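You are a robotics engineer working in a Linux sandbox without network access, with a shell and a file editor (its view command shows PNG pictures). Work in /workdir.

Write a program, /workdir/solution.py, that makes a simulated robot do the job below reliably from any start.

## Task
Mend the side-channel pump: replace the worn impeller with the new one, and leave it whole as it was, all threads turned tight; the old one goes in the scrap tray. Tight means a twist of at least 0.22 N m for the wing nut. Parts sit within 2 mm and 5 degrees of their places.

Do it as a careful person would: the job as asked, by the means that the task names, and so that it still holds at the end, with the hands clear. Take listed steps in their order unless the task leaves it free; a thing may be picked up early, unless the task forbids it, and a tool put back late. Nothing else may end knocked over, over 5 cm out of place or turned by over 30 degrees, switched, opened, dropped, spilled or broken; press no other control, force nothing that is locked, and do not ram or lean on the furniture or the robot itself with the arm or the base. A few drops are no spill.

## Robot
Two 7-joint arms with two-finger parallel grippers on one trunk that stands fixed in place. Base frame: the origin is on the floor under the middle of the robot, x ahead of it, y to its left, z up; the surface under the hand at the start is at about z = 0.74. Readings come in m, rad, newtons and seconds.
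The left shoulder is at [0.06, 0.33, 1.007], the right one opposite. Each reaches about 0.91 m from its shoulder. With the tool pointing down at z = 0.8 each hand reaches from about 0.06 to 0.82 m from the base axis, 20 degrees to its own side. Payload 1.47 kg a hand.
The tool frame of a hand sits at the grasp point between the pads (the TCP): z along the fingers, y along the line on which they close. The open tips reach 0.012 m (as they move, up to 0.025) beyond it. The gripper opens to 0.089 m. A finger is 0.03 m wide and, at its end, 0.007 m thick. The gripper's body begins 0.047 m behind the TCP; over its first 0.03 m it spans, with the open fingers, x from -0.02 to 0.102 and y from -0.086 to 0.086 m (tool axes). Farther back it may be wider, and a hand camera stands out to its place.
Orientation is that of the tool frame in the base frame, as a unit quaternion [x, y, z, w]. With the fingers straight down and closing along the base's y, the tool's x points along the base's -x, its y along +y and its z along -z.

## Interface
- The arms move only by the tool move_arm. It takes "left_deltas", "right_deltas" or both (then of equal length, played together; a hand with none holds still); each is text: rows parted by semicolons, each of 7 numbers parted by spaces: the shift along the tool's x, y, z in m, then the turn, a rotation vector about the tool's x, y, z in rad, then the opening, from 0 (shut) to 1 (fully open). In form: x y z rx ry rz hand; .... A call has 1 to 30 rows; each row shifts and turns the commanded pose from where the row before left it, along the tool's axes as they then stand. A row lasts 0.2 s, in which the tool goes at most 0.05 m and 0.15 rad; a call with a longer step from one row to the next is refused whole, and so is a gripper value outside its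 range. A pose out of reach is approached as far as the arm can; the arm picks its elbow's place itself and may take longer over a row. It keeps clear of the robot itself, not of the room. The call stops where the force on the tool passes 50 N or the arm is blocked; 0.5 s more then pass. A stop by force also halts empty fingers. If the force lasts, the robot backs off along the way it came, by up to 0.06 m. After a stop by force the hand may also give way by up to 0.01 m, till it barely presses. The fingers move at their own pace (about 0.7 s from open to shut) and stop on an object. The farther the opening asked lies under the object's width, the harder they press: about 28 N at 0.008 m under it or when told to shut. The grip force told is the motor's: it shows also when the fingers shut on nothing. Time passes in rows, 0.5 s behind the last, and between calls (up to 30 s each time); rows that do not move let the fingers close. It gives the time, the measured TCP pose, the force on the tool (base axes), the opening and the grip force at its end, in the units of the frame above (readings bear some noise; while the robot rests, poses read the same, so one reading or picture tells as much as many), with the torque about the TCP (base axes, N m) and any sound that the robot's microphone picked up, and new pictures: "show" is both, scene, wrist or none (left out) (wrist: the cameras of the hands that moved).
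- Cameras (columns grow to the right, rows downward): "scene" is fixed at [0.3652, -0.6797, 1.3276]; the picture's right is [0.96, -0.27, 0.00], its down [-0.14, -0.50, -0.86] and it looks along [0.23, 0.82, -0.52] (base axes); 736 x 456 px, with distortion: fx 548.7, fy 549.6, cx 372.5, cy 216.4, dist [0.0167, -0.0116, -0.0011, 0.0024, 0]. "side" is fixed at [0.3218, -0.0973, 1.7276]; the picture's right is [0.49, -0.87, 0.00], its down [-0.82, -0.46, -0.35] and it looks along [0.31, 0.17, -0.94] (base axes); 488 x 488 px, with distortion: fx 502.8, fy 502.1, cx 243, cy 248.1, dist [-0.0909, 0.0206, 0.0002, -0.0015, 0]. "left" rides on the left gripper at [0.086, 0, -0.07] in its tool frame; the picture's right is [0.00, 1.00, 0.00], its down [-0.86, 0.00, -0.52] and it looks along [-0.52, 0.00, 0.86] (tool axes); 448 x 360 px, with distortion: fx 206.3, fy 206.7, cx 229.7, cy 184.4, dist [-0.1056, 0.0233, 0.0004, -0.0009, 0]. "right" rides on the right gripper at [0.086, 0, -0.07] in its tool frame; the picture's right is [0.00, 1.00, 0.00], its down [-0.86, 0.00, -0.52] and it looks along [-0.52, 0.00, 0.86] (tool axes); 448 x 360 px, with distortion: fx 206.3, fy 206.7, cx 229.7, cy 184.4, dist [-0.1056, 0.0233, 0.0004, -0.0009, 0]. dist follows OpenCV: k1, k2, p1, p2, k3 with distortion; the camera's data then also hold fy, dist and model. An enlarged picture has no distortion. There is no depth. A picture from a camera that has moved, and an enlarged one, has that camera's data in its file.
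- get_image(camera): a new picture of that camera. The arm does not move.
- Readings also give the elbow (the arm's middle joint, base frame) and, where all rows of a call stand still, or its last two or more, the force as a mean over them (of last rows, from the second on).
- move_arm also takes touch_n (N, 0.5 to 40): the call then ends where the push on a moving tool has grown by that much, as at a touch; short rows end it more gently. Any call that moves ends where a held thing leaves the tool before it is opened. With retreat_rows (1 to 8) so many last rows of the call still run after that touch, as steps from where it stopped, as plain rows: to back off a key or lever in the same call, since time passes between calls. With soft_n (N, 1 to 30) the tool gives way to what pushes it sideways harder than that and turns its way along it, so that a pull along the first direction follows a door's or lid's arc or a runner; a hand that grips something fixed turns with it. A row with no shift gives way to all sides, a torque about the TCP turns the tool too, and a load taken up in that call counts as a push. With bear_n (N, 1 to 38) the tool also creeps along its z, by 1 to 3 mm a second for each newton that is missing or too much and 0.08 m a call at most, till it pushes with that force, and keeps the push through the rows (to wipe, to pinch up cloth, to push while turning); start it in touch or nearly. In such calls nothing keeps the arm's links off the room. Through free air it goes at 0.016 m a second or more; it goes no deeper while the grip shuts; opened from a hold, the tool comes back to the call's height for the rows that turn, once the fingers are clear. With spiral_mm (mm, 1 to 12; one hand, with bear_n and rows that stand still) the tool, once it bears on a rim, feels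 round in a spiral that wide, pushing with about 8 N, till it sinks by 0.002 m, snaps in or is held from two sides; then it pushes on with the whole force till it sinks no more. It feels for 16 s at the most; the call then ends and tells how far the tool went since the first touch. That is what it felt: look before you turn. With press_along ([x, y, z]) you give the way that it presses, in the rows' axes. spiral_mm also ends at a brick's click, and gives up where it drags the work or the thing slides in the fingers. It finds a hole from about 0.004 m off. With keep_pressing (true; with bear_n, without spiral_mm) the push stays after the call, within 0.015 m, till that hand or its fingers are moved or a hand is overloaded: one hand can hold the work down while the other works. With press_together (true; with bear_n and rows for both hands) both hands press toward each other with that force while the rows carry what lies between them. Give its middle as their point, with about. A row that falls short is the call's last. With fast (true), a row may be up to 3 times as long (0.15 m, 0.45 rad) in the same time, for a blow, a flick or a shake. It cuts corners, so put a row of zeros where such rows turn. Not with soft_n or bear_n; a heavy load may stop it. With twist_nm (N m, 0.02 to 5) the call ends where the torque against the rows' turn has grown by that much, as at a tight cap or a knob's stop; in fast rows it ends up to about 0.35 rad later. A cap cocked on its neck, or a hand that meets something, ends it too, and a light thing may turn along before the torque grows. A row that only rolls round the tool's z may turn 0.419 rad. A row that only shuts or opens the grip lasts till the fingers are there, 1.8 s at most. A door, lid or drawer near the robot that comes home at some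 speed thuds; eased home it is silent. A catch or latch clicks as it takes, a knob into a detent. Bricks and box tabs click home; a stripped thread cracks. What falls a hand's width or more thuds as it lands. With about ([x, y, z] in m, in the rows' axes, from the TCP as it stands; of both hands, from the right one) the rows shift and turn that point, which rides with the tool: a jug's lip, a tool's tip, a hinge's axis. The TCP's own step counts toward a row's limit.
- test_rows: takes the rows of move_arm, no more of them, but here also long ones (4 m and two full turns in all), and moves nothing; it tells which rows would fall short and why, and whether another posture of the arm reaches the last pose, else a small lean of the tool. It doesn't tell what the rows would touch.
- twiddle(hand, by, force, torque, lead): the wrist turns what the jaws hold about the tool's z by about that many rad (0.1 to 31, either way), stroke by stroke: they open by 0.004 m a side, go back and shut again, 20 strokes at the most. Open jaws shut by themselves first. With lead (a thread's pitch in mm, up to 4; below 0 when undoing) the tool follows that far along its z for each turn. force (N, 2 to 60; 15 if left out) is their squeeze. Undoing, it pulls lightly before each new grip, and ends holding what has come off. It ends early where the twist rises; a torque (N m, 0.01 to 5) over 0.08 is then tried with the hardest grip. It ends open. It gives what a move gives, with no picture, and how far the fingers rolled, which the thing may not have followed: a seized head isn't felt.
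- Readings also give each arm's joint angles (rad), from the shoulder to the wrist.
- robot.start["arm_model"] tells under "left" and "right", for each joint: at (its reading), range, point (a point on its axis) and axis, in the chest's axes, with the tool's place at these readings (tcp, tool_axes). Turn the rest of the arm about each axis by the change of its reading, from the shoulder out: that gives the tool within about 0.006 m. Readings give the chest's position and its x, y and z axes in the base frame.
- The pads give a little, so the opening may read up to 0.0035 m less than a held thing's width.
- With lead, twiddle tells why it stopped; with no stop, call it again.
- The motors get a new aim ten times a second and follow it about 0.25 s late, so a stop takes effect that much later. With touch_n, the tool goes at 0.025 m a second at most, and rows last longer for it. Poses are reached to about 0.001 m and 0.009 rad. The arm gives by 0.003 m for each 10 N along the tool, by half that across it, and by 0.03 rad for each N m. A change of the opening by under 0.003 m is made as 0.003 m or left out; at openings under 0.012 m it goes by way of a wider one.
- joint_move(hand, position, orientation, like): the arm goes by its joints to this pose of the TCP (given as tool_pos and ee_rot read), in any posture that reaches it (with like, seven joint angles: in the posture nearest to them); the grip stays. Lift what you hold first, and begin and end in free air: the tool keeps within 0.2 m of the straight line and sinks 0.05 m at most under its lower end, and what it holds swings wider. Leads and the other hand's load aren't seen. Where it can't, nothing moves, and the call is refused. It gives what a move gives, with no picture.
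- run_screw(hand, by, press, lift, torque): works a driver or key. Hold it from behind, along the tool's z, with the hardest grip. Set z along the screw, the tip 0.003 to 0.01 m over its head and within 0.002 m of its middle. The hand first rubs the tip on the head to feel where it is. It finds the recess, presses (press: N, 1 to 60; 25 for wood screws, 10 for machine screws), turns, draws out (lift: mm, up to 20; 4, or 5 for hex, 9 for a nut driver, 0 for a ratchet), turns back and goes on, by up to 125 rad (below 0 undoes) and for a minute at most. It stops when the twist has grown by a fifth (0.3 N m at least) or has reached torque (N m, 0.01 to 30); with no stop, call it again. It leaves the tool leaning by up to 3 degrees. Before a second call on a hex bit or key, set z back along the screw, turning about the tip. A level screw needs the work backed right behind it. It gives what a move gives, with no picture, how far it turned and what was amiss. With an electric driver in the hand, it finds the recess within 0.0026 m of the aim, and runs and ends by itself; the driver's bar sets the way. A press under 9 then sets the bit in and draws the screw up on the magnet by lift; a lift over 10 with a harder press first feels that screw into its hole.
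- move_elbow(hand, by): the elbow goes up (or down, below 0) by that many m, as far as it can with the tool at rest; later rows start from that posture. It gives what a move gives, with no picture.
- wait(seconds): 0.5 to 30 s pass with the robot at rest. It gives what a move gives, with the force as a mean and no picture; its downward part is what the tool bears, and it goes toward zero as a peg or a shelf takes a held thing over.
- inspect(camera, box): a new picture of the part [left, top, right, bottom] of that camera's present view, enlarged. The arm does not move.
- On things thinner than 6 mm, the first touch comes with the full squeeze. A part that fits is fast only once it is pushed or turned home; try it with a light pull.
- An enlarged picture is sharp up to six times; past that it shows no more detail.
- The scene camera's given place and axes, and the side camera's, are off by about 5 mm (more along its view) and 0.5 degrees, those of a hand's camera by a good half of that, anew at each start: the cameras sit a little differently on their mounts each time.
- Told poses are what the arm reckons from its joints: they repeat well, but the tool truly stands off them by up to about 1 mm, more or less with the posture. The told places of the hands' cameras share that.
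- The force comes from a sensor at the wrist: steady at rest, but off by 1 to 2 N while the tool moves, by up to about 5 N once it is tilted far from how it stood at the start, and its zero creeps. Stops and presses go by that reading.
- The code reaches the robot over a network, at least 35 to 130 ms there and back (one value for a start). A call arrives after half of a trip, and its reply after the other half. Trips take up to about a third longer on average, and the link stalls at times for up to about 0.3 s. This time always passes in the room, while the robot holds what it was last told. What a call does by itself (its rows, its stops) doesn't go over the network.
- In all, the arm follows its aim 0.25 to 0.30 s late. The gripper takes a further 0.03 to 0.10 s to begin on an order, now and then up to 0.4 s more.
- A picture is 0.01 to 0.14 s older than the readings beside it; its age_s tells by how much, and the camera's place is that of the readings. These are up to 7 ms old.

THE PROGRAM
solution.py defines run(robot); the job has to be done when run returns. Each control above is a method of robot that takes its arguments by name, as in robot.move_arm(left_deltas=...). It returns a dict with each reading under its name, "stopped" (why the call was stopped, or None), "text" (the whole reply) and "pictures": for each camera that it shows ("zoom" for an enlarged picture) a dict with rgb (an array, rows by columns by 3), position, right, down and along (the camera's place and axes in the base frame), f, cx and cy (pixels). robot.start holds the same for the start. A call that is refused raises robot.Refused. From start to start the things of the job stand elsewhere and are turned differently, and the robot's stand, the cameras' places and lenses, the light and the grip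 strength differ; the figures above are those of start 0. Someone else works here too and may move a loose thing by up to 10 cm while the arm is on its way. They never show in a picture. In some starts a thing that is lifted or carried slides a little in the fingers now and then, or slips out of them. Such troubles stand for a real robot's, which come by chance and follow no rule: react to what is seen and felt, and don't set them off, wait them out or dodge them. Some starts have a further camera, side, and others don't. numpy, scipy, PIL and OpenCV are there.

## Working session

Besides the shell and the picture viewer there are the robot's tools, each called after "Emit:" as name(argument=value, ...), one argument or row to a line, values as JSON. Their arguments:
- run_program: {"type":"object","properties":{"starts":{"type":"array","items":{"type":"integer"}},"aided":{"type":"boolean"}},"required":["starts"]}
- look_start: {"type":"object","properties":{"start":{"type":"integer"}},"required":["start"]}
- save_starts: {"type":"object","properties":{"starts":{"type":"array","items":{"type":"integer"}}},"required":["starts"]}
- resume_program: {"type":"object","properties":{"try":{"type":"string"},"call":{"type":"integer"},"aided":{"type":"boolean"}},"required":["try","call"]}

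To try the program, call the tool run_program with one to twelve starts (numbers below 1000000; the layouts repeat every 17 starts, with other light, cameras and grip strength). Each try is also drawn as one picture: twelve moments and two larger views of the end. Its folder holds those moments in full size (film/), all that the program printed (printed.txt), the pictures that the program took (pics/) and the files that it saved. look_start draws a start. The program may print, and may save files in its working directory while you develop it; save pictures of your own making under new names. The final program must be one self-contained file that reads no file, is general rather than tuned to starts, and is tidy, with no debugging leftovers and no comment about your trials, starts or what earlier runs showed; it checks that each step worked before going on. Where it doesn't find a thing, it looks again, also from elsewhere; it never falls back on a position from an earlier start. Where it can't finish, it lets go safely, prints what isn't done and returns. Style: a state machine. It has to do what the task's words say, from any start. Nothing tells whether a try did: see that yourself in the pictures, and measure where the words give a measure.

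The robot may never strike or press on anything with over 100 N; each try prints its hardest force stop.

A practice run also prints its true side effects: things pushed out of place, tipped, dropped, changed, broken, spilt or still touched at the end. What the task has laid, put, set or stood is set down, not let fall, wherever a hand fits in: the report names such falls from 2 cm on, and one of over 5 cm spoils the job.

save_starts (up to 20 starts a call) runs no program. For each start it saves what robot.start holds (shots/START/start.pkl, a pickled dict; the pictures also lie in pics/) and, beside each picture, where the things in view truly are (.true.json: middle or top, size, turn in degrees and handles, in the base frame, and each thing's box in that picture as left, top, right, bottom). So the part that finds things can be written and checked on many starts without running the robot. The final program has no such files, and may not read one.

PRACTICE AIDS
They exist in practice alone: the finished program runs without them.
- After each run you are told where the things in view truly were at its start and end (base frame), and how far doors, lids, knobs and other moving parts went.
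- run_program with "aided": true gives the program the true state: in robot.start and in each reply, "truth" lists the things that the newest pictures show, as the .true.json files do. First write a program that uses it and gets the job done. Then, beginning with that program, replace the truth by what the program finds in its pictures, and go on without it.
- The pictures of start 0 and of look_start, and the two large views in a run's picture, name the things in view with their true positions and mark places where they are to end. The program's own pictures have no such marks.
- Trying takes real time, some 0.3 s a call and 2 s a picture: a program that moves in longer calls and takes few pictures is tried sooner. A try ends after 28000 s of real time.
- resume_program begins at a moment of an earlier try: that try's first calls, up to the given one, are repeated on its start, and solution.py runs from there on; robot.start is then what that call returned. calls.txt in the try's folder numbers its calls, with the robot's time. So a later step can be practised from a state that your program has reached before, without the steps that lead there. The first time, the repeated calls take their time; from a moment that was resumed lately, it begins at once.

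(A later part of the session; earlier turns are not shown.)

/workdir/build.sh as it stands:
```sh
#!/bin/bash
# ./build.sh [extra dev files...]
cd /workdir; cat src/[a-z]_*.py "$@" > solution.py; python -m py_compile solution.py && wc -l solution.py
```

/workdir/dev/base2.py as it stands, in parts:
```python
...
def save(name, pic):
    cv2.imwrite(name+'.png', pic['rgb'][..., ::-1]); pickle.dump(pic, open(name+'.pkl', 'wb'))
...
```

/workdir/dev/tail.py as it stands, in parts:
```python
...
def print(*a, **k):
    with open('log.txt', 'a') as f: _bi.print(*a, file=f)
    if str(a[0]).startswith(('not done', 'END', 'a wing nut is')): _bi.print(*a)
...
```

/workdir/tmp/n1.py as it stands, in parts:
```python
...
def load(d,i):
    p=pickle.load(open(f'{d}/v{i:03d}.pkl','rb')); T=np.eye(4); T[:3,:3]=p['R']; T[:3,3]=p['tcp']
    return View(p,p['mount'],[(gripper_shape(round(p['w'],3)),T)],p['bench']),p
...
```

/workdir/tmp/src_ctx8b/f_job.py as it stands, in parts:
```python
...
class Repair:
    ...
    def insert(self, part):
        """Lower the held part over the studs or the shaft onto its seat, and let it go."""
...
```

```bash
cd /workdir && cat dev/tail.py; cat tmp/cfg.py; cat dev/last.py
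```

```text
# ================= dev logging
import pickle, os, time as _time, inspect as _insp
np.set_printoptions(precision=2, suppress=True, linewidth=200)
DEV = dict(n=0, views=0, t0=_time.time(), truth={})
import builtins as _bi
def print(*a, **k):
    with open('log.txt', 'a') as f: _bi.print(*a, file=f)
    if str(a[0]).startswith(('not done', 'END', 'a wing nut is')): _bi.print(*a)
def _fmt(at): return 'None' if at is None else f'{(at[:3,3]*1e3).round(1)} y{heading(at)/DEG:.1f} t{tilt(at)/DEG:.1f}'
import sys as _sys
def _who():
    f = _sys._getframe(2); out = []
    while f and len(out) < 3:
        if f.f_code.co_name not in ('new', 'move', '<lambda>', 'attempt', '<genexpr>', '_inject'): out.append(f.f_code.co_name)
        f = f.f_back
    return '<'.join(out[:2])
class _Robot:
    def __init__(s, r): s.r = r; s.Refused = r.Refused; s.start = r.start
    def __getattr__(s, name):
        f = getattr(s.r, name)
        def call(**kw):
            if _time.time() - DEV['t0'] > globals().get('REAL_CAP', 4200): raise SystemExit('dev time cap')
            DEV['n'] += 1; out = f(**kw); DEV['last'] = out; DEV['time'] = out.get('time', DEV.get('time'))
            if 'truth' in out and name == 'inspect': DEV['truth'] = out['truth']
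            if name == 'inspect': DEV['pic'] = out['pictures']['zoom']
            extra = [l for l in out['text'].split('\n') if not l.startswith(('stops so far','time','left_','right_','chest','left joints','right joints','zoom'))]
            extra = [e for e in extra if 'as was asked' not in e]
            if name in ('joint_move', 'move_elbow'): print('      *', DEV['n'], name, kw['hand'], np.array(out[kw['hand']+'_joint angles']))
            if extra and name != 'inspect': print('      !', DEV['n'], name, [e.split('; the commanded')[0][:150] for e in extra])
            return out
        return call
def _wrap(cls, name, after):
    old = getattr(cls, name)
    def new(self, *a, **k):
        r = old(self, *a, **k); after(self, r, *a, **k); return r
    setattr(cls, name, new)
def _play(h, r, rows, **k):
    t = h.tool; y, lean = yaw_and_lean(t)
    print(f"    #{DEV['n']} {DEV['time']} {h.side[0]} {_who()} n{len(rows)} p{(t[:3,3]*1e3).round(1)} u{h.wound()/DEG:.1f} l{np.linalg.norm(lean)/DEG:.1f} F{h.force} Tz{h.read('wrist_torque')[2]} w{h.opening*1e3:.1f} e{h.elbow_swing()*1e3:.0f} j{h.read('joint angles')[:3].round(1)}", 'STOP' if r else '')
_wrap(Hand, 'play', _play)
def _look(h, v, *a, **k):
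    DEV['views'] += 1; v.id = DEV['views']; p = dict(DEV['pic']); t = h.tool
    p.update(tcp=t[:3,3], R=t[:3,:3], w=h.opening, mount=h.mount, bench=h.bench_tint, truth=DEV['truth'] or None)
    pickle.dump(p, open(f'v{v.id:03d}.pkl', 'wb')); print(f"   view {v.id} #{DEV['n']} {h.side} {_who()} j{h.read('joint angles')}")
_wrap(Hand, 'look', _look)
_names = {id(v): k for k, v in list(globals().items()) if isinstance(v, Shape)}
def _match(v, r, shape, at):
    if _sys._getframe(2).f_code.co_name not in ('<lambda>', 'likeness') and not DEV.get('quiet'): print(f"     match v{getattr(v,'id',0)} {_names.get(id(shape))} {_fmt(at)} = {r:.2f}")
_wrap(View, 'match', _match)
def _like(v, r, thing, at):
    t = v.tints_at(apply(at, thing.shape.core))
    tr = [(x['centre'], x['yaw'], x['tilt']) for x in (DEV['truth'] or []) if 'centre' in x and thing.name in x['name']]
    print(f"     like v{v.id} {thing.name} {_fmt(at)} = {r:.2f} (m {v.match(thing.shape, at):.2f} share {thing.has_tint(t).mean() if len(t) else 0:.2f} tint {np.median(t,0) if len(t) else 0})", tr or '')
_mih = Bench.measure_in_hand
def _inhand(hand):
    r = _mih(hand); print('     IN HAND', r, hand.part.name, (hand.held[:3,3]*1e3).round(2), 'askew %.1f' % (hand.askew()/DEG)); return r
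Bench.measure_in_hand = staticmethod(_inhand)
def _tr(thing): return [(x['centre'], x['yaw'], x['tilt']) for x in (DEV['truth'] or []) if 'centre' in x and thing.name in x['name']]
def _sight(b, r, thing, near): print('   SIGHT', thing.name, r, *((_fmt(thing.at), 'mid', (apply(thing.at, thing.shape.middle)*1e3).round(1), 'low %.1f' % (thing.shape.lowest(thing.at)*1e3)) if r else ()), _tr(thing))
_wrap(Bench, 'sight', _sight)
def _grip(b, r, hand, part, goal):
    g, play = r; t = part.at @ g.tool; h = inverse(g.tool)
    print(f'   GRIP {part.name} {hand.side} w{g.width*1e3:.0f} pitch {math.atan2(h[0,2], -h[2,2])/DEG:.0f} det {g.detour:.1f} play {play*1e3:.0f} slant {slant(t)/DEG:.0f} wind {hand.wind(t)/DEG:.0f} lean {hand.lean_needed(t)/DEG:.0f} gap {b.gaps(t, g.width+play, part).min()*1e3:.1f}')
_wrap(Bench, 'best_grip', _grip)
def _rec(v, r, thing, near, *a, **k):
    DEV['quiet'] = True; l = v.likeness(thing, r); print(f"     recog v{v.id} {thing.name} {_fmt(r)} = {l:.2f} (m {v.match(thing.shape, r):.2f})"); DEV['quiet'] = False
_wrap(View, 'recognise', _rec)
# injected drops
import random, zlib
_play0 = Hand.play
def _inject(h, rows, **k):
    p = globals().get('DROP_P', {}).get(h.part.name if h.part else None, 0)
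    if p and 'rng' not in DEV: DEV['rng'] = random.Random(zlib.crc32(h.lens['rgb'].tobytes()) + globals().get('DROP_SEED', 0)); DEV['dropped'] = []
    key = (id(h.part), DEV.get('state'))
    if p and 'twist_nm' not in k and 'bear_n' not in k and DEV['dropped'].count(key) < globals().get('DROP_MOST', 1) and h.askew() < 0.3:
        for i, r in enumerate(rows):
            length = np.linalg.norm(r[:3])
            if length > 0.0045 and DEV['rng'].random() < p * min(1, length / 0.015):
                DEV['dropped'].append(key); w = (h.opening + 0.012) / FULL_OPENING
                rows = rows[:i] + [(*r[:6], w) for r in rows[i:i + 2]]; print(f'   INJECT {h.part.name} row {i} {_who()}')
                part = h.part; h.part = None; _play0(h, rows, **k); h.part = part
                raise Trouble(f'the {h.let_go().name} slipped out of the fingers (injected)')
    return _play0(h, rows, **k)
Hand.play = _inject
def _cal(s, r): print('   MOUNT', s.hand.mount*1e3, _fmt(s.bench.pump.at))
_wrap(Repair, 'calibrate', _cal)
def _tw(h, r, n): print(f'     twist {n} {r:.3f}')
_wrap(Hand, 'twist', _tw)
def _snap(rep, tag):
    b = rep.bench
    st = dict(things=[(t.at, getattr(t, 'seat', None)) for t in b.things], hands=[(h.mount, h.bench_tint) for h in b.hands], worker=b.hands.index(b.worker), nuts=[b.nuts.index(n) for n in rep.nuts_left], overviews=[v.id for v in b.overviews], pump_open=b.pump.shape is OPEN_PUMP, state=tag, n=DEV['n'], views=DEV['views'])
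    pickle.dump(st, open(f"state_{DEV['n']:04d}_{tag}.pkl", 'wb'))
for _s in list(State)[:-1]:
    def _mk(name):
        old = getattr(Repair, name)
        def new(self):
            if name == globals().get('STOP_AT'): return State.DONE
            print(f"== {name} call {DEV['n']} t={DEV.get('time')} real {_time.time()-DEV['t0']:.0f}"); _snap(self, name); DEV['state'] = name; return old(self)
        setattr(Repair, name, new)
    _mk(_s.name.lower())
RESUME = globals().get('RESUME')
def _resume(r):
    st, views = pickle.loads(RESUME)
    start = r.r.wait(seconds=0.5); start['pictures'] = {s: r.r.get_image(camera=s)['pictures'][s] for s in ('left', 'right')}
    r.start = start; rep = Repair(r); b = rep.bench; DEV['n'] = st['n'] + 3; DEV['views'] = st['views']
    for t, (at, seat) in zip(b.things, st['things']):
        t.at = at
        if isinstance(t, Part): t.seat = seat
    for h, (m, bt) in zip(b.hands, st['hands']): h.mount, h.bench_tint, h.jaws = m, bt, h.opening
    b.worker = b.hands[st['worker']]; rep.nuts_left = [b.nuts[i] for i in st['nuts']]
    if st.get('pump_open', True): b.pump.shape = OPEN_PUMP
    for i, p in views.items():
        T = np.eye(4); T[:3,:3] = p['R']; T[:3,3] = p['tcp']
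        v = View(p, p['mount'], [(gripper_shape(round(p['w'], 3)), T)], p['bench']); v.id = i; b.overviews.append(v); pickle.dump(p, open(f'v{i:03d}.pkl', 'wb'))
    rep.state = State[st['state'].upper()]
    return rep
def run(robot):
    r = _Robot(robot); rep = _resume(r) if RESUME else Repair(r)
    rep.run(); print('END', DEV['n'], DEV['time'], 'real', round(_time.time()-DEV['t0']))

DROP_P = {'wing nut': 0.09, 'cover': 0.05, 'port plate': 0.05, 'worn impeller': 0.04, 'new impeller': 0.06}
DROP_MOST = 1
DROP_SEED = 12
import sys, glob, cv2, numpy as np
run=sys.argv[1]; tiles=[]
for d in sorted(glob.glob(f'runs/{run}_*')):
    z=sorted(glob.glob(d+'/pics/*_zoom.png'), key=lambda p:int(p.split('/')[-1].split('_')[0]))
    ims=[cv2.resize(cv2.imread(p),(210,170)) for p in (z[-3],z[-1])]
    t=np.hstack(ims); cv2.putText(t,d.split('start')[-1],(4,16),0,0.55,(255,255,255),2); tiles.append(t)
while len(tiles)%3: tiles.append(np.zeros_like(tiles[0]))
cv2.imwrite(f'tmp/last_{run}.png', np.vstack([np.hstack(tiles[i:i+3]) for i in range(0,len(tiles),3)]))
```

Emit:
save_starts(
  starts=[620,621,622,623,624,625,626,627,628,629,630,631,632,633,634,635,636,637,638,639],
)

```text
shots/620: start.pkl, pics/000_scene.true.json, pics/000_right.true.json, pics/000_left.true.json, pics/000_side.true.json
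shots/621: start.pkl, pics/000_scene.true.json, pics/000_right.true.json, pics/000_left.true.json, pics/000_side.true.json
shots/622: start.pkl, pics/000_scene.true.json, pics/000_right.true.json, pics/000_left.true.json, pics/000_side.true.json
shots/623: start.pkl, pics/000_scene.true.json, pics/000_right.true.json, pics/000_left.true.json, pics/000_side.true.json
shots/624: start.pkl, pics/000_scene.true.json, pics/000_right.true.json, pics/000_left.true.json, pics/000_side.true.json
shots/625: start.pkl, pics/000_scene.true.json, pics/000_right.true.json, pics/000_left.true.json, pics/000_side.true.json
shots/626: start.pkl, pics/000_scene.true.json, pics/000_right.true.json, pics/000_left.true.json, pics/000_side.true.json
shots/627: start.pkl, pics/000_scene.true.json, pics/000_right.true.json, pics/000_left.true.json, pics/000_side.true.json
shots/628: start.pkl, pics/000_scene.true.json, pics/000_right.true.json, pics/000_left.true.json, pics/000_side.true.json
shots/629: start.pkl, pics/000_scene.true.json, pics/000_right.true.json, pics/000_left.true.json, pics/000_side.true.json
shots/630: start.pkl, pics/000_scene.true.json, pics/000_right.true.json, pics/000_left.true.json, pics/000_side.true.json
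shots/631: start.pkl, pics/000_scene.true.json, pics/000_right.true.json, pics/000_left.true.json, pics/000_side.true.json
shots/632: start.pkl, pics/000_scene.true.json, pics/000_right.true.json, pics/000_left.true.json, pics/000_side.true.json
shots/633: start.pkl, pics/000_scene.true.json, pics/000_right.true.json, pics/000_left.true.json, pics/000_side.true.json
shots/634: start.pkl, pics/000_scene.true.json, pics/000_right.true.json, pics/000_left.true.json, pics/000_side.true.json
shots/635: start.pkl, pics/000_scene.true.json, pics/000_right.true.json, pics/000_left.true.json, pics/000_side.true.json
shots/636: start.pkl, pics/000_scene.true.json, pics/000_right.true.json, pics/000_left.true.json, pics/000_side.true.json
shots/637: start.pkl, pics/000_scene.true.json, pics/000_right.true.json, pics/000_left.true.json, pics/000_side.true.json
shots/638: start.pkl, pics/000_scene.true.json, pics/000_right.true.json, pics/000_left.true.json, pics/000_side.true.json
shots/639: start.pkl, pics/000_scene.true.json, pics/000_right.true.json, pics/000_left.true.json, pics/000_side.true.json
```

Emit:
save_starts(
  starts=[640,641,642,643,644,645,646,647,648,649,650,651,652,653,654,655,656,657,658,659],
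)

```text
shots/640: start.pkl, pics/000_scene.true.json, pics/000_right.true.json, pics/000_left.true.json, pics/000_side.true.json
shots/641: start.pkl, pics/000_scene.true.json, pics/000_right.true.json, pics/000_left.true.json, pics/000_side.true.json
shots/642: start.pkl, pics/000_scene.true.json, pics/000_right.true.json, pics/000_left.true.json, pics/000_side.true.json
shots/643: start.pkl, pics/000_scene.true.json, pics/000_right.true.json, pics/000_left.true.json, pics/000_side.true.json
shots/644: start.pkl, pics/000_scene.true.json, pics/000_right.true.json, pics/000_left.true.json, pics/000_side.true.json
shots/645: start.pkl, pics/000_scene.true.json, pics/000_right.true.json, pics/000_left.true.json, pics/000_side.true.json
shots/646: start.pkl, pics/000_scene.true.json, pics/000_right.true.json, pics/000_left.true.json, pics/000_side.true.json
shots/647: start.pkl, pics/000_scene.true.json, pics/000_right.true.json, pics/000_left.true.json, pics/000_side.true.json
shots/648: start.pkl, pics/000_scene.true.json, pics/000_right.true.json, pics/000_left.true.json, pics/000_side.true.json
shots/649: start.pkl, pics/000_scene.true.json, pics/000_right.true.json, pics/000_left.true.json, pics/000_side.true.json
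shots/650: start.pkl, pics/000_scene.true.json, pics/000_right.true.json, pics/000_left.true.json, pics/000_side.true.json
shots/651: start.pkl, pics/000_scene.true.json, pics/000_right.true.json, pics/000_left.true.json, pics/000_side.true.json
shots/652: start.pkl, pics/000_scene.true.json, pics/000_right.true.json, pics/000_left.true.json, pics/000_side.true.json
shots/653: start.pkl, pics/000_scene.true.json, pics/000_right.true.json, pics/000_left.true.json, pics/000_side.true.json
shots/654: start.pkl, pics/000_scene.true.json, pics/000_right.true.json, pics/000_left.true.json, pics/000_side.true.json
shots/655: start.pkl, pics/000_scene.true.json, pics/000_right.true.json, pics/000_left.true.json, pics/000_side.true.json
shots/656: start.pkl, pics/000_scene.true.json, pics/000_right.true.json, pics/000_left.true.json, pics/000_side.true.json
shots/657: start.pkl, pics/000_scene.true.json, pics/000_right.true.json, pics/000_left.true.json, pics/000_side.true.json
shots/658: start.pkl, pics/000_scene.true.json, pics/000_right.true.json, pics/000_left.true.json, pics/000_side.true.json
shots/659: start.pkl, pics/000_scene.true.json, pics/000_right.true.json, pics/000_left.true.json, pics/000_side.true.json
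```

Emit:
save_starts(
  starts=[660,661,662,663,664,665,666,667,668,669,670,671,672,673,674,675,676,677,678,679],
)

```text
shots/660: start.pkl, pics/000_scene.true.json, pics/000_right.true.json, pics/000_left.true.json, pics/000_side.true.json
shots/661: start.pkl, pics/000_scene.true.json, pics/000_right.true.json, pics/000_left.true.json, pics/000_side.true.json
shots/662: start.pkl, pics/000_scene.true.json, pics/000_right.true.json, pics/000_left.true.json, pics/000_side.true.json
shots/663: start.pkl, pics/000_scene.true.json, pics/000_right.true.json, pics/000_left.true.json, pics/000_side.true.json
shots/664: start.pkl, pics/000_scene.true.json, pics/000_right.true.json, pics/000_left.true.json, pics/000_side.true.json
shots/665: start.pkl, pics/000_scene.true.json, pics/000_right.true.json, pics/000_left.true.json, pics/000_side.true.json
shots/666: start.pkl, pics/000_scene.true.json, pics/000_right.true.json, pics/000_left.true.json, pics/000_side.true.json
shots/667: start.pkl, pics/000_scene.true.json, pics/000_right.true.json, pics/000_left.true.json, pics/000_side.true.json
shots/668: start.pkl, pics/000_scene.true.json, pics/000_right.true.json, pics/000_left.true.json, pics/000_side.true.json
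shots/669: start.pkl, pics/000_scene.true.json, pics/000_right.true.json, pics/000_left.true.json, pics/000_side.true.json
shots/670: start.pkl, pics/000_scene.true.json, pics/000_right.true.json, pics/000_left.true.json, pics/000_side.true.json
shots/671: start.pkl, pics/000_scene.true.json, pics/000_right.true.json, pics/000_left.true.json, pics/000_side.true.json
shots/672: start.pkl, pics/000_scene.true.json, pics/000_right.true.json, pics/000_left.true.json, pics/000_side.true.json
shots/673: start.pkl, pics/000_scene.true.json, pics/000_right.true.json, pics/000_left.true.json, pics/000_side.true.json
shots/674: start.pkl, pics/000_scene.true.json, pics/000_right.true.json, pics/000_left.true.json, pics/000_side.true.json
shots/675: start.pkl, pics/000_scene.true.json, pics/000_right.true.json, pics/000_left.true.json, pics/000_side.true.json
shots/676: start.pkl, pics/000_scene.true.json, pics/000_right.true.json, pics/000_left.true.json, pics/000_side.true.json
shots/677: start.pkl, pics/000_scene.true.json, pics/000_right.true.json, pics/000_left.true.json, pics/000_side.true.json
shots/678: start.pkl, pics/000_scene.true.json, pics/000_right.true.json, pics/000_left.true.json, pics/000_side.true.json
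shots/679: start.pkl, pics/000_scene.true.json, pics/000_right.true.json, pics/000_left.true.json, pics/000_side.true.json
```

```bash
cd /workdir && cat > tmp/scan.py <<'EOF'
import pickle, numpy as np, cv2, glob, json, os
from scipy.spatial.transform import Rotation as R
rows=[]
for s in list(range(600,680))+[0,1,10,18]:
    st=pickle.load(open(f'shots/{s}/start.pkl','rb'))
    out=[s]
    for side in ('left','right'):
        p=st['pictures'][side]; im=p['rgb'].astype(np.float32)
        # bench: median of middle
        tj=json.load(open(f'shots/{s}/pics/000_{side}.true.json'))
        h,w=im.shape[:2]
        reg=im[235:275,60:390].reshape(-1,3); med=np.median(reg,0)
        g=cv2.cvtColor(p['rgb'],cv2.COLOR_RGB2GRAY).astype(np.float32)
        noise=np.median(np.abs((g-cv2.blur(g,(3,3)))[235:275,60:390]))*1.48
        gx=np.hypot(cv2.Sobel(g,cv2.CV_32F,1,0),cv2.Sobel(g,cv2.CV_32F,0,1))
        gb=cv2.GaussianBlur(g,(0,0),2); gbx=np.hypot(cv2.Sobel(gb,cv2.CV_32F,1,0),cv2.Sobel(gb,cv2.CV_32F,0,1))
        sharp=np.percentile(gx,99.5)/np.percentile(gbx,99.5)
        T=R.from_quat(st[f'{side}_ee_rot']).as_matrix(); off=T.T@(p['position']-np.array(st[f'{side}_tool_pos']))-[0.086,0,-0.07]
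        out+= [med.mean(), np.log(med[0]/med[1]), np.log(med[2]/med[1]), noise, sharp, (im>=254).mean(), *(off*1e3)]
    rows.append(out)
A=np.array(rows); np.set_printoptions(precision=2,suppress=True,linewidth=200)
names=['bright','r/g','b/g','noise','sharp','sat','ox','oy','oz']
for j,side in enumerate(('left','right')):
    for k,n in enumerate(names):
        c=A[:,1+9*j+k]; o=np.argsort(c)
        print(side,n,'low',[(int(A[i,0]),round(c[i],2)) for i in o[:3]],'med %.2f'%np.median(c),'high',[(int(A[i,0]),round(c[i],2)) for i in o[-3:]])
np.save('tmp/scan.npy',A)
EOF
python tmp/scan.py | sed 's/np.float64//g'
```

```text
left bright low [(633, (66.0)), (609, (66.33)), (669, (71.67))] med 93.00 high [(643, (123.0)), (615, (125.67)), (645, (127.0))]
left r/g low [(673, (-0.4)), (648, (-0.4)), (670, (-0.36))] med -0.26 high [(609, (0.08)), (633, (0.08)), (643, (0.12))]
left b/g low [(609, (-0.44)), (633, (-0.41)), (643, (-0.33))] med -0.09 high [(670, (0.01)), (648, (0.03)), (678, (0.04))]
left noise low [(621, (0.82)), (655, (0.82)), (670, (0.82))] med 1.48 high [(635, (2.63)), (641, (2.63)), (607, (2.8))]
left sharp low [(622, (1.77)), (623, (1.82)), (637, (1.89))] med 2.34 high [(649, (2.89)), (636, (2.92)), (663, (2.93))]
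left sat low [(600, (0.0)), (601, (0.0)), (602, (0.0))] med 0.00 high [(615, (0.0)), (625, (0.01)), (643, (0.03))]
left ox low [(648, (-0.74)), (656, (-0.66)), (629, (-0.6))] med 0.13 high [(647, (1.1)), (669, (1.1)), (616, (1.2))]
left oy low [(671, (-1.0)), (641, (-0.9)), (662, (-0.83))] med 0.20 high [(652, (1.0)), (646, (1.01)), (651, (1.03))]
left oz low [(609, (-0.1)), (669, (-0.1)), (636, (-0.07))] med 0.19 high [(611, (0.5)), (637, (0.5)), (600, (0.5))]
right bright low [(640, (63.33)), (672, (69.0)), (638, (73.33))] med 90.00 high [(634, (115.67)), (676, (126.67)), (675, (127.0))]
right r/g low [(663, (-0.38)), (672, (-0.38)), (670, (-0.38))] med -0.27 high [(640, (-0.02)), (677, (0.01)), (616, (0.11))]
right b/g low [(633, (-0.49)), (618, (-0.39)), (677, (-0.35))] med -0.08 high [(672, (0.04)), (670, (0.04)), (615, (0.04))]
right noise low [(648, (0.82)), (604, (0.82)), (624, (0.82))] med 1.48 high [(651, (2.47)), (654, (2.47)), (606, (2.63))]
right sharp low [(647, (1.69)), (604, (1.74)), (642, (1.77))] med 2.25 high [(605, (2.67)), (655, (2.77)), (639, (2.92))]
right sat low [(600, (0.0)), (601, (0.0)), (602, (0.0))] med 0.00 high [(634, (0.0)), (675, (0.0)), (676, (0.0))]
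right ox low [(649, (-0.4)), (647, (-0.34)), (615, (-0.34))] med 0.30 high [(644, (0.7)), (664, (0.8)), (648, (1.4))]
right oy low [(672, (-0.8)), (605, (-0.7)), (602, (-0.69))] med -0.13 high [(627, (0.7)), (658, (0.7)), (601, (0.8))]
right oz low [(669, (0.03)), (640, (0.1)), (668, (0.1))] med 0.40 high [(629, (0.7)), (651, (0.73)), (609, (0.8))]
```

```bash
cd /workdir && python - <<'EOF'
import cv2,numpy as np
ids=[633,609,669,643,615,645,673,648,635,607,622,623]
t=[]
for s in ids:
    im=cv2.imread(f'shots/{s}/pics/000_left.png'); im=cv2.resize(im,None,fx=.75,fy=.75,interpolation=cv2.INTER_AREA); cv2.putText(im,f'{s} L{s%17}',(4,16),0,0.55,(255,255,255),2); t.append(im)
cv2.imwrite('tmp/ext.png',np.vstack([np.hstack(t[i:i+4]) for i in range(0,12,4)]))
EOF
```

```text
(no output)
```

View /workdir/tmp/ext.png

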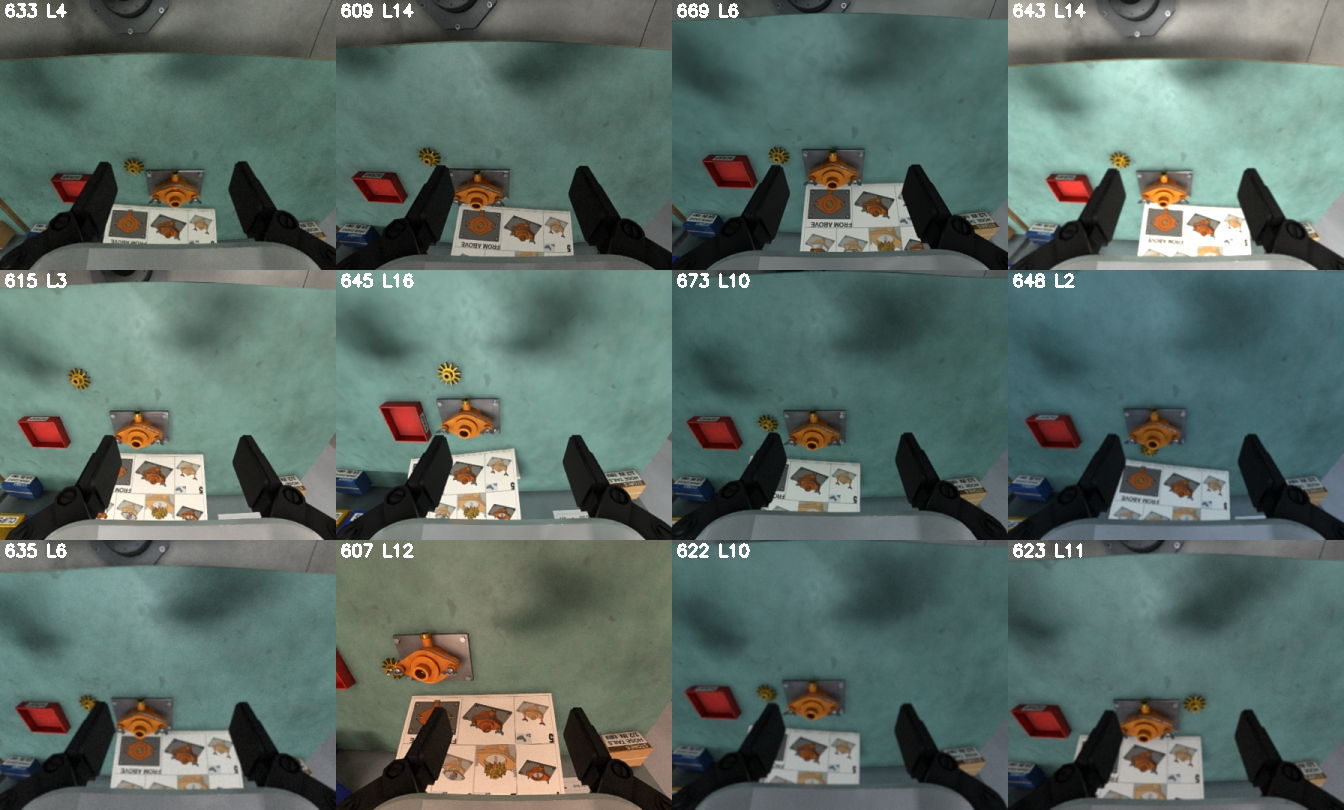

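```bash
cd /workdir && cat > tmp/scan2.py <<'EOF'
import pickle, numpy as np, cv2, sys
sys.path.insert(0,'.')
rows=[]
for s in range(600,680):
    st=pickle.load(open(f'shots/{s}/start.pkl','rb')); out=[s]
    for side in ('left','right'):
        im=st['pictures'][side]['rgb'].astype(np.float32); g=cv2.GaussianBlur(im.max(2),(0,0),1)
        reg=im[100:170,60:390].reshape(-1,3); med=np.median(reg,0)
        dark=(g<0.38*med.max()).astype(np.uint8)
        dark=cv2.morphologyEx(dark,cv2.MORPH_OPEN,np.ones((9,9)))
        dark[:190]=0
        n,lab,stats,c=cv2.connectedComponentsWithStats(dark)
        res=[]
        for half in (0,1):
            m=dark.copy(); 
            if half: m[:,:260]=0
            else: m[:,190:]=0
            n,lab,stats,c=cv2.connectedComponentsWithStats(m); k=1+np.argmax(stats[1:,4]); ys,xs=np.nonzero(lab==k)
            res.append((xs.min() if half else xs.max(), ys.min()))
        out+=[res[1][0]-res[0][0], (res[1][0]+res[0][0])/2, (res[0][1]+res[1][1])/2, np.log(med[0]/med[1]), np.log(med[2]/med[1]), med.mean()]
    rows.append(out)
A=np.array(rows)
for j,side in enumerate(('left','right')):
    for k,n in enumerate(['sep','cx','top','r/g','b/g','bright']):
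        c=A[:,1+6*j+k]; o=np.argsort(c)
        print(side,n,'low',[(int(A[i,0]),float(round(c[i],2))) for i in o[:4]],'med %.2f'%np.median(c),'high',[(int(A[i,0]),float(round(c[i],2))) for i in o[-4:]])
EOF
python tmp/scan2.py
```

```text
left sep low [(640, 144.0), (637, 144.0), (653, 145.0), (602, 146.0)] med 153.50 high [(647, 163.0), (636, 164.0), (663, 164.0), (655, 166.0)]
left cx low [(622, 223.0), (663, 223.0), (664, 223.0), (670, 223.5)] med 229.25 high [(626, 235.0), (613, 235.5), (660, 236.0), (615, 236.0)]
left top low [(632, 215.5), (626, 216.0), (637, 216.0), (651, 216.0)] med 221.50 high [(617, 229.0), (659, 229.0), (675, 229.0), (630, 230.0)]
left r/g low [(648, -0.42), (673, -0.38), (641, -0.37), (670, -0.36)] med -0.28 high [(650, -0.2), (668, -0.19), (665, -0.15), (607, -0.04)]
left b/g low [(607, -0.18), (621, -0.18), (665, -0.17), (629, -0.16)] med -0.07 high [(600, 0.02), (678, 0.04), (626, 0.05), (648, 0.05)]
left bright low [(674, 83.33), (624, 84.67), (653, 85.67), (619, 85.67)] med 106.33 high [(660, 135.67), (615, 136.0), (625, 139.0), (643, 172.33)]
right sep low [(644, 110.0), (641, 112.0), (649, 112.0), (645, 113.0)] med 121.00 high [(660, 150.0), (640, 151.0), (677, 152.0), (667, 156.0)]
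right cx low [(633, 224.0), (672, 225.5), (640, 227.5), (643, 228.0)] med 247.00 high [(651, 250.5), (661, 250.5), (615, 251.0), (639, 251.5)]
right top low [(640, 214.5), (677, 215.5), (637, 216.0), (601, 216.5)] med 221.50 high [(612, 229.5), (613, 229.5), (628, 230.0), (629, 231.0)]
right r/g low [(672, -0.39), (674, -0.37), (663, -0.36), (639, -0.35)] med -0.27 high [(650, -0.22), (635, -0.21), (614, -0.18), (631, -0.15)]
right b/g low [(621, -0.15), (614, -0.15), (633, -0.14), (603, -0.13)] med -0.06 high [(663, 0.03), (615, 0.04), (672, 0.04), (670, 0.04)]
right bright low [(672, 81.67), (638, 84.0), (624, 87.0), (648, 90.0)] med 108.00 high [(615, 132.0), (634, 136.67), (675, 143.0), (676, 148.67)]
```

```bash
cd /workdir && ./build.sh dev/tail.py
```

```text
1808 solution.py
```

Emit:
run_program(
  starts=[518,643,648,607,622,633,655,637,663,672,630,665],
  aided=true,
)

```text
start 518: the program ran to its end; ended at 683 s after 383 calls; force stops 0; side effects: none; picture: runs/037_start518/film.png
truly, at the start (base frame, m): new impeller middle [0.569, -0.047, 0.754], turned 81.0 degrees; port plate middle [0.62, 0.15, 0.793], turned -90.0 degrees; pump cover middle [0.62, 0.15, 0.808], turned -90.0 degrees; wing nut middle [0.62, 0.212, 0.818], turned -90.0 degrees; wing nut middle [0.62, 0.088, 0.818], turned -90.0 degrees; worn impeller middle [0.62, 0.15, 0.784], turned -90.0 degrees; scrap tray top [0.64, -0.2, 0.744], turned 90.0 degrees; scrap tray middle [0.64, -0.2, 0.757], turned -90.0 degrees
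truly, at the end (base frame, m): new impeller middle [0.62, 0.15, 0.784], turned 90.0 degrees; port plate middle [0.62, 0.151, 0.793], turned -90.0 degrees; pump cover middle [0.62, 0.15, 0.808], turned -90.0 degrees; wing nut middle [0.62, 0.212, 0.818], turned 160.0 degrees; wing nut middle [0.62, 0.088, 0.818], turned -39.0 degrees; worn impeller middle [0.639, -0.198, 0.758], turned -155.0 degrees; scrap tray top [0.64, -0.2, 0.744], turned 90.0 degrees; scrap tray middle [0.64, -0.2, 0.757], turned -90.0 degrees; carton of drain cocks middle [0.975, -0.47, 0.77], turned -95.0 degrees
a wing nut is tight at 0.66 N m
a wing nut is tight at 0.47 N m
END 383 683.0 real 1159

start 643: the program ran to its end; ended at 743 s after 422 calls; force stops 0; side effects: none; picture: runs/037_start643/film.png
truly, at the start (base frame, m): new impeller middle [0.609, 0.062, 0.754], turned -98.0 degrees; port plate middle [0.72, 0.2, 0.793], turned -90.0 degrees; pump cover middle [0.72, 0.2, 0.808], turned -90.0 degrees; wing nut middle [0.72, 0.262, 0.818], turned -90.0 degrees; wing nut middle [0.72, 0.138, 0.818], turned -90.0 degrees; worn impeller middle [0.72, 0.2, 0.784], turned -90.0 degrees; scrap tray top [0.74, -0.15, 0.744], turned 90.0 degrees; scrap tray middle [0.74, -0.15, 0.757], turned -90.0 degrees
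truly, at the end (base frame, m): new impeller middle [0.72, 0.2, 0.784], turned -90.0 degrees; port plate middle [0.72, 0.2, 0.793], turned -90.0 degrees; pump cover middle [0.72, 0.2, 0.808], turned -90.0 degrees; wing nut middle [0.72, 0.262, 0.818], turned 162.0 degrees; wing nut middle [0.72, 0.138, 0.818], turned -29.0 degrees; worn impeller middle [0.741, -0.15, 0.758], turned -132.0 degrees; scrap tray top [0.74, -0.15, 0.744], turned 90.0 degrees; leaflet middle [0.943, 0.313, 0.873], turned -97.0 degrees; scrap tray middle [0.74, -0.15, 0.757], turned -90.0 degrees
a wing nut is tight at 0.54 N m
a wing nut is tight at 0.54 N m
END 422 743.0 real 1231

start 648: the program ran to its end; ended at 711 s after 383 calls; force stops 0; side effects: none; picture: runs/037_start648/film.png
truly, at the start (base frame, m): new impeller middle [0.723, 0.115, 0.754], turned -70.0 degrees; port plate middle [0.62, 0.15, 0.793], turned -90.0 degrees; pump cover middle [0.62, 0.15, 0.808], turned -90.0 degrees; wing nut middle [0.62, 0.212, 0.818], turned -90.0 degrees; wing nut middle [0.62, 0.088, 0.818], turned -90.0 degrees; worn impeller middle [0.62, 0.15, 0.784], turned -90.0 degrees; scrap tray top [0.64, -0.2, 0.744], turned 90.0 degrees; scrap tray middle [0.64, -0.2, 0.757], turned -90.0 degrees
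truly, at the end (base frame, m): new impeller middle [0.62, 0.15, 0.784], turned -89.0 degrees; port plate middle [0.62, 0.151, 0.793], turned -90.0 degrees; pump cover middle [0.62, 0.15, 0.808], turned -89.0 degrees; wing nut middle [0.62, 0.212, 0.818], turned 158.0 degrees; wing nut middle [0.62, 0.088, 0.818], turned -35.0 degrees; worn impeller middle [0.638, -0.202, 0.758], turned -155.0 degrees; scrap tray top [0.64, -0.2, 0.744], turned 90.0 degrees; scrap tray middle [0.64, -0.2, 0.757], turned -90.0 degrees; carton of drain cocks middle [0.975, -0.47, 0.77], turned -95.0 degrees
a wing nut is tight at 0.47 N m
a wing nut is tight at 0.47 N m
END 383 711.1 real 1181

start 607: the program ran to its end; ended at 656 s after 385 calls; force stops 0; side effects: none; picture: runs/037_start607/film.png
truly, at the start (base frame, m): new impeller middle [0.648, 0.023, 0.754], turned -74.0 degrees; port plate middle [0.62, 0.15, 0.793], turned -90.0 degrees; pump cover middle [0.62, 0.15, 0.808], turned -90.0 degrees; wing nut middle [0.62, 0.212, 0.818], turned -90.0 degrees; wing nut middle [0.62, 0.088, 0.818], turned -90.0 degrees; worn impeller middle [0.62, 0.15, 0.784], turned -90.0 degrees; scrap tray top [0.64, -0.2, 0.744], turned 90.0 degrees; leaflet middle [0.832, 0.26, 0.873], turned -88.0 degrees
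truly, at the end (base frame, m): new impeller middle [0.62, 0.15, 0.784], turned -91.0 degrees; port plate middle [0.62, 0.15, 0.793], turned -90.0 degrees; pump cover middle [0.619, 0.15, 0.808], turned -90.0 degrees; wing nut middle [0.62, 0.212, 0.818], turned 167.0 degrees; wing nut middle [0.62, 0.088, 0.818], turned -38.0 degrees; worn impeller middle [0.64, -0.197, 0.758], turned -146.0 degrees; scrap tray top [0.64, -0.2, 0.744], turned 90.0 degrees; leaflet middle [0.832, 0.26, 0.873], turned -88.0 degrees; scrap tray middle [0.64, -0.2, 0.757], turned -90.0 degrees; carton of drain cocks middle [0.975, -0.47, 0.77], turned -95.0 degrees
a wing nut is tight at 0.56 N m
a wing nut is tight at 0.47 N m
END 385 656.4 real 1139

start 622: the program ran to its end; ended at 704 s after 383 calls; force stops 0; side effects: none; picture: runs/037_start622/film.png
truly, at the start (base frame, m): new impeller middle [0.603, -0.005, 0.754], turned -163.0 degrees; port plate middle [0.62, 0.15, 0.793], turned -90.0 degrees; pump cover middle [0.62, 0.15, 0.808], turned -90.0 degrees; wing nut middle [0.62, 0.212, 0.818], turned -90.0 degrees; wing nut middle [0.62, 0.088, 0.818], turned -90.0 degrees; worn impeller middle [0.62, 0.15, 0.784], turned -90.0 degrees; scrap tray top [0.64, -0.2, 0.744], turned 90.0 degrees; scrap tray middle [0.64, -0.2, 0.757], turned -90.0 degrees
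truly, at the end (base frame, m): new impeller middle [0.62, 0.15, 0.784], turned -150.0 degrees; port plate middle [0.62, 0.15, 0.793], turned -90.0 degrees; pump cover middle [0.62, 0.151, 0.808], turned -90.0 degrees; wing nut middle [0.62, 0.212, 0.818], turned 162.0 degrees; wing nut middle [0.62, 0.088, 0.818], turned -36.0 degrees; worn impeller middle [0.636, -0.204, 0.758], turned -147.0 degrees; scrap tray top [0.64, -0.2, 0.744], turned 90.0 degrees; scrap tray middle [0.64, -0.2, 0.757], turned -90.0 degrees; carton of drain cocks middle [0.975, -0.47, 0.77], turned -95.0 degrees
a wing nut is tight at 0.57 N m
a wing nut is tight at 0.52 N m
END 383 704.3 real 1203

start 633: the program ran to its end; ended at 688 s after 385 calls; force stops 0; side effects: none; picture: runs/037_start633/film.png
truly, at the start (base frame, m): new impeller middle [0.639, 0.12, 0.754], turned -59.0 degrees; port plate middle [0.72, 0.25, 0.793], turned -90.0 degrees; pump cover middle [0.72, 0.25, 0.808], turned -90.0 degrees; wing nut middle [0.72, 0.312, 0.818], turned -90.0 degrees; wing nut middle [0.72, 0.188, 0.818], turned -90.0 degrees; worn impeller middle [0.72, 0.25, 0.784], turned -90.0 degrees; scrap tray top [0.74, -0.1, 0.744], turned 90.0 degrees; scrap tray middle [0.74, -0.1, 0.757], turned -90.0 degrees
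truly, at the end (base frame, m): new impeller middle [0.72, 0.25, 0.784], turned -30.0 degrees; port plate middle [0.72, 0.25, 0.793], turned -90.0 degrees; pump cover middle [0.72, 0.25, 0.808], turned -90.0 degrees; wing nut middle [0.72, 0.312, 0.818], turned 160.0 degrees; wing nut middle [0.72, 0.188, 0.818], turned -28.0 degrees; worn impeller middle [0.741, -0.105, 0.758], turned -129.0 degrees; scrap tray top [0.74, -0.1, 0.744], turned 90.0 degrees
a wing nut is tight at 0.68 N m
a wing nut is tight at 0.55 N m
END 385 688.1 real 1175

start 655: the program ran to its end; ended at 688 s after 397 calls; force stops 0; side effects: none; picture: runs/037_start655/film.png
truly, at the start (base frame, m): new impeller middle [0.691, -0.038, 0.754], turned 90.0 degrees; port plate middle [0.62, 0.1, 0.793], turned -90.0 degrees; pump cover middle [0.62, 0.1, 0.808], turned -90.0 degrees; wing nut middle [0.62, 0.162, 0.818], turned -90.0 degrees; wing nut middle [0.62, 0.038, 0.818], turned -90.0 degrees; worn impeller middle [0.62, 0.1, 0.784], turned -90.0 degrees; scrap tray top [0.64, -0.25, 0.744], turned 90.0 degrees; scrap tray middle [0.64, -0.25, 0.757], turned -90.0 degrees
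truly, at the end (base frame, m): new impeller middle [0.62, 0.1, 0.784], turned 92.0 degrees; port plate middle [0.62, 0.101, 0.793], turned -90.0 degrees; pump cover middle [0.62, 0.1, 0.808], turned -90.0 degrees; wing nut middle [0.62, 0.162, 0.818], turned 156.0 degrees; wing nut middle [0.62, 0.038, 0.818], turned -43.0 degrees; worn impeller middle [0.638, -0.247, 0.758], turned -146.0 degrees; scrap tray top [0.64, -0.25, 0.744], turned 90.0 degrees; scrap tray middle [0.64, -0.25, 0.757], turned -90.0 degrees; carton of drain cocks middle [0.975, -0.52, 0.77], turned -95.0 degrees
a wing nut is tight at 0.59 N m
a wing nut is tight at 0.49 N m
END 397 687.7 real 1153

start 637: the program ran to its end; ended at 674 s after 376 calls; force stops 0; side effects: none; picture: runs/037_start637/film.png
truly, at the start (base frame, m): new impeller middle [0.569, -0.047, 0.754], turned 81.0 degrees; port plate middle [0.62, 0.15, 0.793], turned -90.0 degrees; pump cover middle [0.62, 0.15, 0.808], turned -90.0 degrees; wing nut middle [0.62, 0.212, 0.818], turned -90.0 degrees; wing nut middle [0.62, 0.088, 0.818], turned -90.0 degrees; worn impeller middle [0.62, 0.15, 0.784], turned -90.0 degrees; scrap tray top [0.64, -0.2, 0.744], turned 90.0 degrees; scrap tray middle [0.64, -0.2, 0.757], turned -90.0 degrees
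truly, at the end (base frame, m): new impeller middle [0.62, 0.151, 0.784], turned 90.0 degrees; port plate middle [0.62, 0.151, 0.793], turned -90.0 degrees; pump cover middle [0.62, 0.151, 0.808], turned -90.0 degrees; wing nut middle [0.62, 0.212, 0.818], turned 158.0 degrees; wing nut middle [0.62, 0.088, 0.818], turned -37.0 degrees; worn impeller middle [0.641, -0.198, 0.758], turned -154.0 degrees; scrap tray top [0.64, -0.2, 0.744], turned 90.0 degrees; scrap tray middle [0.64, -0.2, 0.757], turned -90.0 degrees; carton of drain cocks middle [0.975, -0.47, 0.77], turned -95.0 degrees
a wing nut is tight at 0.55 N m
a wing nut is tight at 0.56 N m
END 376 673.8 real 1142

start 663: the program ran to its end; ended at 688 s after 404 calls; force stops 0; side effects: none; picture: runs/037_start663/film.png
truly, at the start (base frame, m): new impeller middle [0.596, -0.045, 0.754], turned -140.0 degrees; port plate middle [0.62, 0.15, 0.793], turned -90.0 degrees; pump cover middle [0.62, 0.15, 0.808], turned -90.0 degrees; wing nut middle [0.62, 0.212, 0.818], turned -90.0 degrees; wing nut middle [0.62, 0.088, 0.818], turned -90.0 degrees; worn impeller middle [0.62, 0.15, 0.784], turned -90.0 degrees; scrap tray top [0.64, -0.2, 0.744], turned 90.0 degrees
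truly, at the end (base frame, m): new impeller middle [0.62, 0.15, 0.784], turned -151.0 degrees; port plate middle [0.62, 0.151, 0.793], turned -90.0 degrees; pump cover middle [0.62, 0.15, 0.808], turned -90.0 degrees; wing nut middle [0.62, 0.212, 0.818], turned 152.0 degrees; wing nut middle [0.62, 0.088, 0.818], turned -40.0 degrees; worn impeller middle [0.638, -0.201, 0.758], turned -155.0 degrees; scrap tray top [0.64, -0.2, 0.744], turned 90.0 degrees; scrap tray middle [0.64, -0.2, 0.757], turned -90.0 degrees; leaflet middle [0.865, 0.191, 0.873], turned -88.0 degrees; carton of drain cocks middle [0.975, -0.47, 0.77], turned -95.0 degrees
a wing nut is tight at 0.62 N m
a wing nut is tight at 0.44 N m
END 404 687.5 real 1157

start 672: the program ran to its end; ended at 690 s after 393 calls; force stops 0; side effects: none; picture: runs/037_start672/film.png
truly, at the start (base frame, m): new impeller middle [0.691, -0.038, 0.754], turned 90.0 degrees; port plate middle [0.62, 0.1, 0.793], turned -90.0 degrees; pump cover middle [0.62, 0.1, 0.808], turned -90.0 degrees; wing nut middle [0.62, 0.162, 0.818], turned -90.0 degrees; wing nut middle [0.62, 0.038, 0.818], turned -90.0 degrees; worn impeller middle [0.62, 0.1, 0.784], turned -90.0 degrees; scrap tray top [0.64, -0.25, 0.744], turned 90.0 degrees; scrap tray middle [0.64, -0.25, 0.757], turned -90.0 degrees
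truly, at the end (base frame, m): new impeller middle [0.62, 0.1, 0.784], turned 88.0 degrees; port plate middle [0.62, 0.101, 0.793], turned -90.0 degrees; pump cover middle [0.62, 0.1, 0.808], turned -90.0 degrees; wing nut middle [0.62, 0.162, 0.818], turned 154.0 degrees; wing nut middle [0.62, 0.038, 0.818], turned -35.0 degrees; worn impeller middle [0.638, -0.254, 0.758], turned -130.0 degrees; scrap tray top [0.64, -0.25, 0.744], turned 90.0 degrees; scrap tray middle [0.64, -0.25, 0.757], turned -90.0 degrees; carton of drain cocks middle [0.975, -0.52, 0.77], turned -95.0 degrees
a wing nut is tight at 0.59 N m
a wing nut is tight at 0.58 N m
END 393 689.9 real 1149

start 630: the program ran to its end; ended at 709 s after 400 calls; force stops 0; side effects: none; picture: runs/037_start630/film.png
truly, at the start (base frame, m): new impeller middle [0.611, -0.13, 0.754], turned 169.0 degrees; port plate middle [0.67, 0.05, 0.793], turned -90.0 degrees; pump cover middle [0.67, 0.05, 0.808], turned -90.0 degrees; wing nut middle [0.67, 0.112, 0.818], turned -90.0 degrees; wing nut middle [0.67, -0.012, 0.818], turned -90.0 degrees; worn impeller middle [0.67, 0.05, 0.784], turned -90.0 degrees; scrap tray top [0.69, -0.3, 0.744], turned 90.0 degrees; scrap tray middle [0.69, -0.3, 0.757], turned -90.0 degrees
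truly, at the end (base frame, m): new impeller middle [0.67, 0.051, 0.784], turned 152.0 degrees; port plate middle [0.67, 0.05, 0.793], turned -90.0 degrees; pump cover middle [0.67, 0.05, 0.808], turned -90.0 degrees; wing nut middle [0.67, 0.112, 0.818], turned 151.0 degrees; wing nut middle [0.67, -0.012, 0.818], turned -45.0 degrees; worn impeller middle [0.692, -0.299, 0.758], turned -135.0 degrees; scrap tray top [0.69, -0.3, 0.744], turned 90.0 degrees; scrap tray middle [0.69, -0.3, 0.757], turned -90.0 degrees
a wing nut is tight at 0.57 N m
a wing nut is tight at 0.58 N m
END 400 709.0 real 1185

start 665: the program ran to its end; ended at 670 s after 379 calls; force stops 0; side effects: none; picture: runs/037_start665/film.png
truly, at the start (base frame, m): new impeller middle [0.723, 0.116, 0.754], turned -70.0 degrees; port plate middle [0.62, 0.15, 0.793], turned -90.0 degrees; pump cover middle [0.62, 0.15, 0.808], turned -90.0 degrees; wing nut middle [0.62, 0.212, 0.818], turned -90.0 degrees; wing nut middle [0.62, 0.088, 0.818], turned -90.0 degrees; worn impeller middle [0.62, 0.15, 0.784], turned -90.0 degrees; scrap tray top [0.64, -0.2, 0.744], turned 90.0 degrees; scrap tray middle [0.64, -0.2, 0.757], turned -90.0 degrees
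truly, at the end (base frame, m): new impeller middle [0.62, 0.15, 0.784], turned -90.0 degrees; port plate middle [0.619, 0.15, 0.793], turned -90.0 degrees; pump cover middle [0.62, 0.15, 0.808], turned -90.0 degrees; wing nut middle [0.62, 0.212, 0.818], turned 162.0 degrees; wing nut middle [0.62, 0.088, 0.818], turned -34.0 degrees; worn impeller middle [0.638, -0.201, 0.758], turned -145.0 degrees; scrap tray top [0.64, -0.2, 0.744], turned 90.0 degrees; scrap tray middle [0.64, -0.2, 0.757], turned -90.0 degrees; carton of drain cocks middle [0.975, -0.47, 0.77], turned -95.0 degrees
a wing nut is tight at 0.49 N m
a wing nut is tight at 0.43 N m
END 379 670.5 real 1127
```

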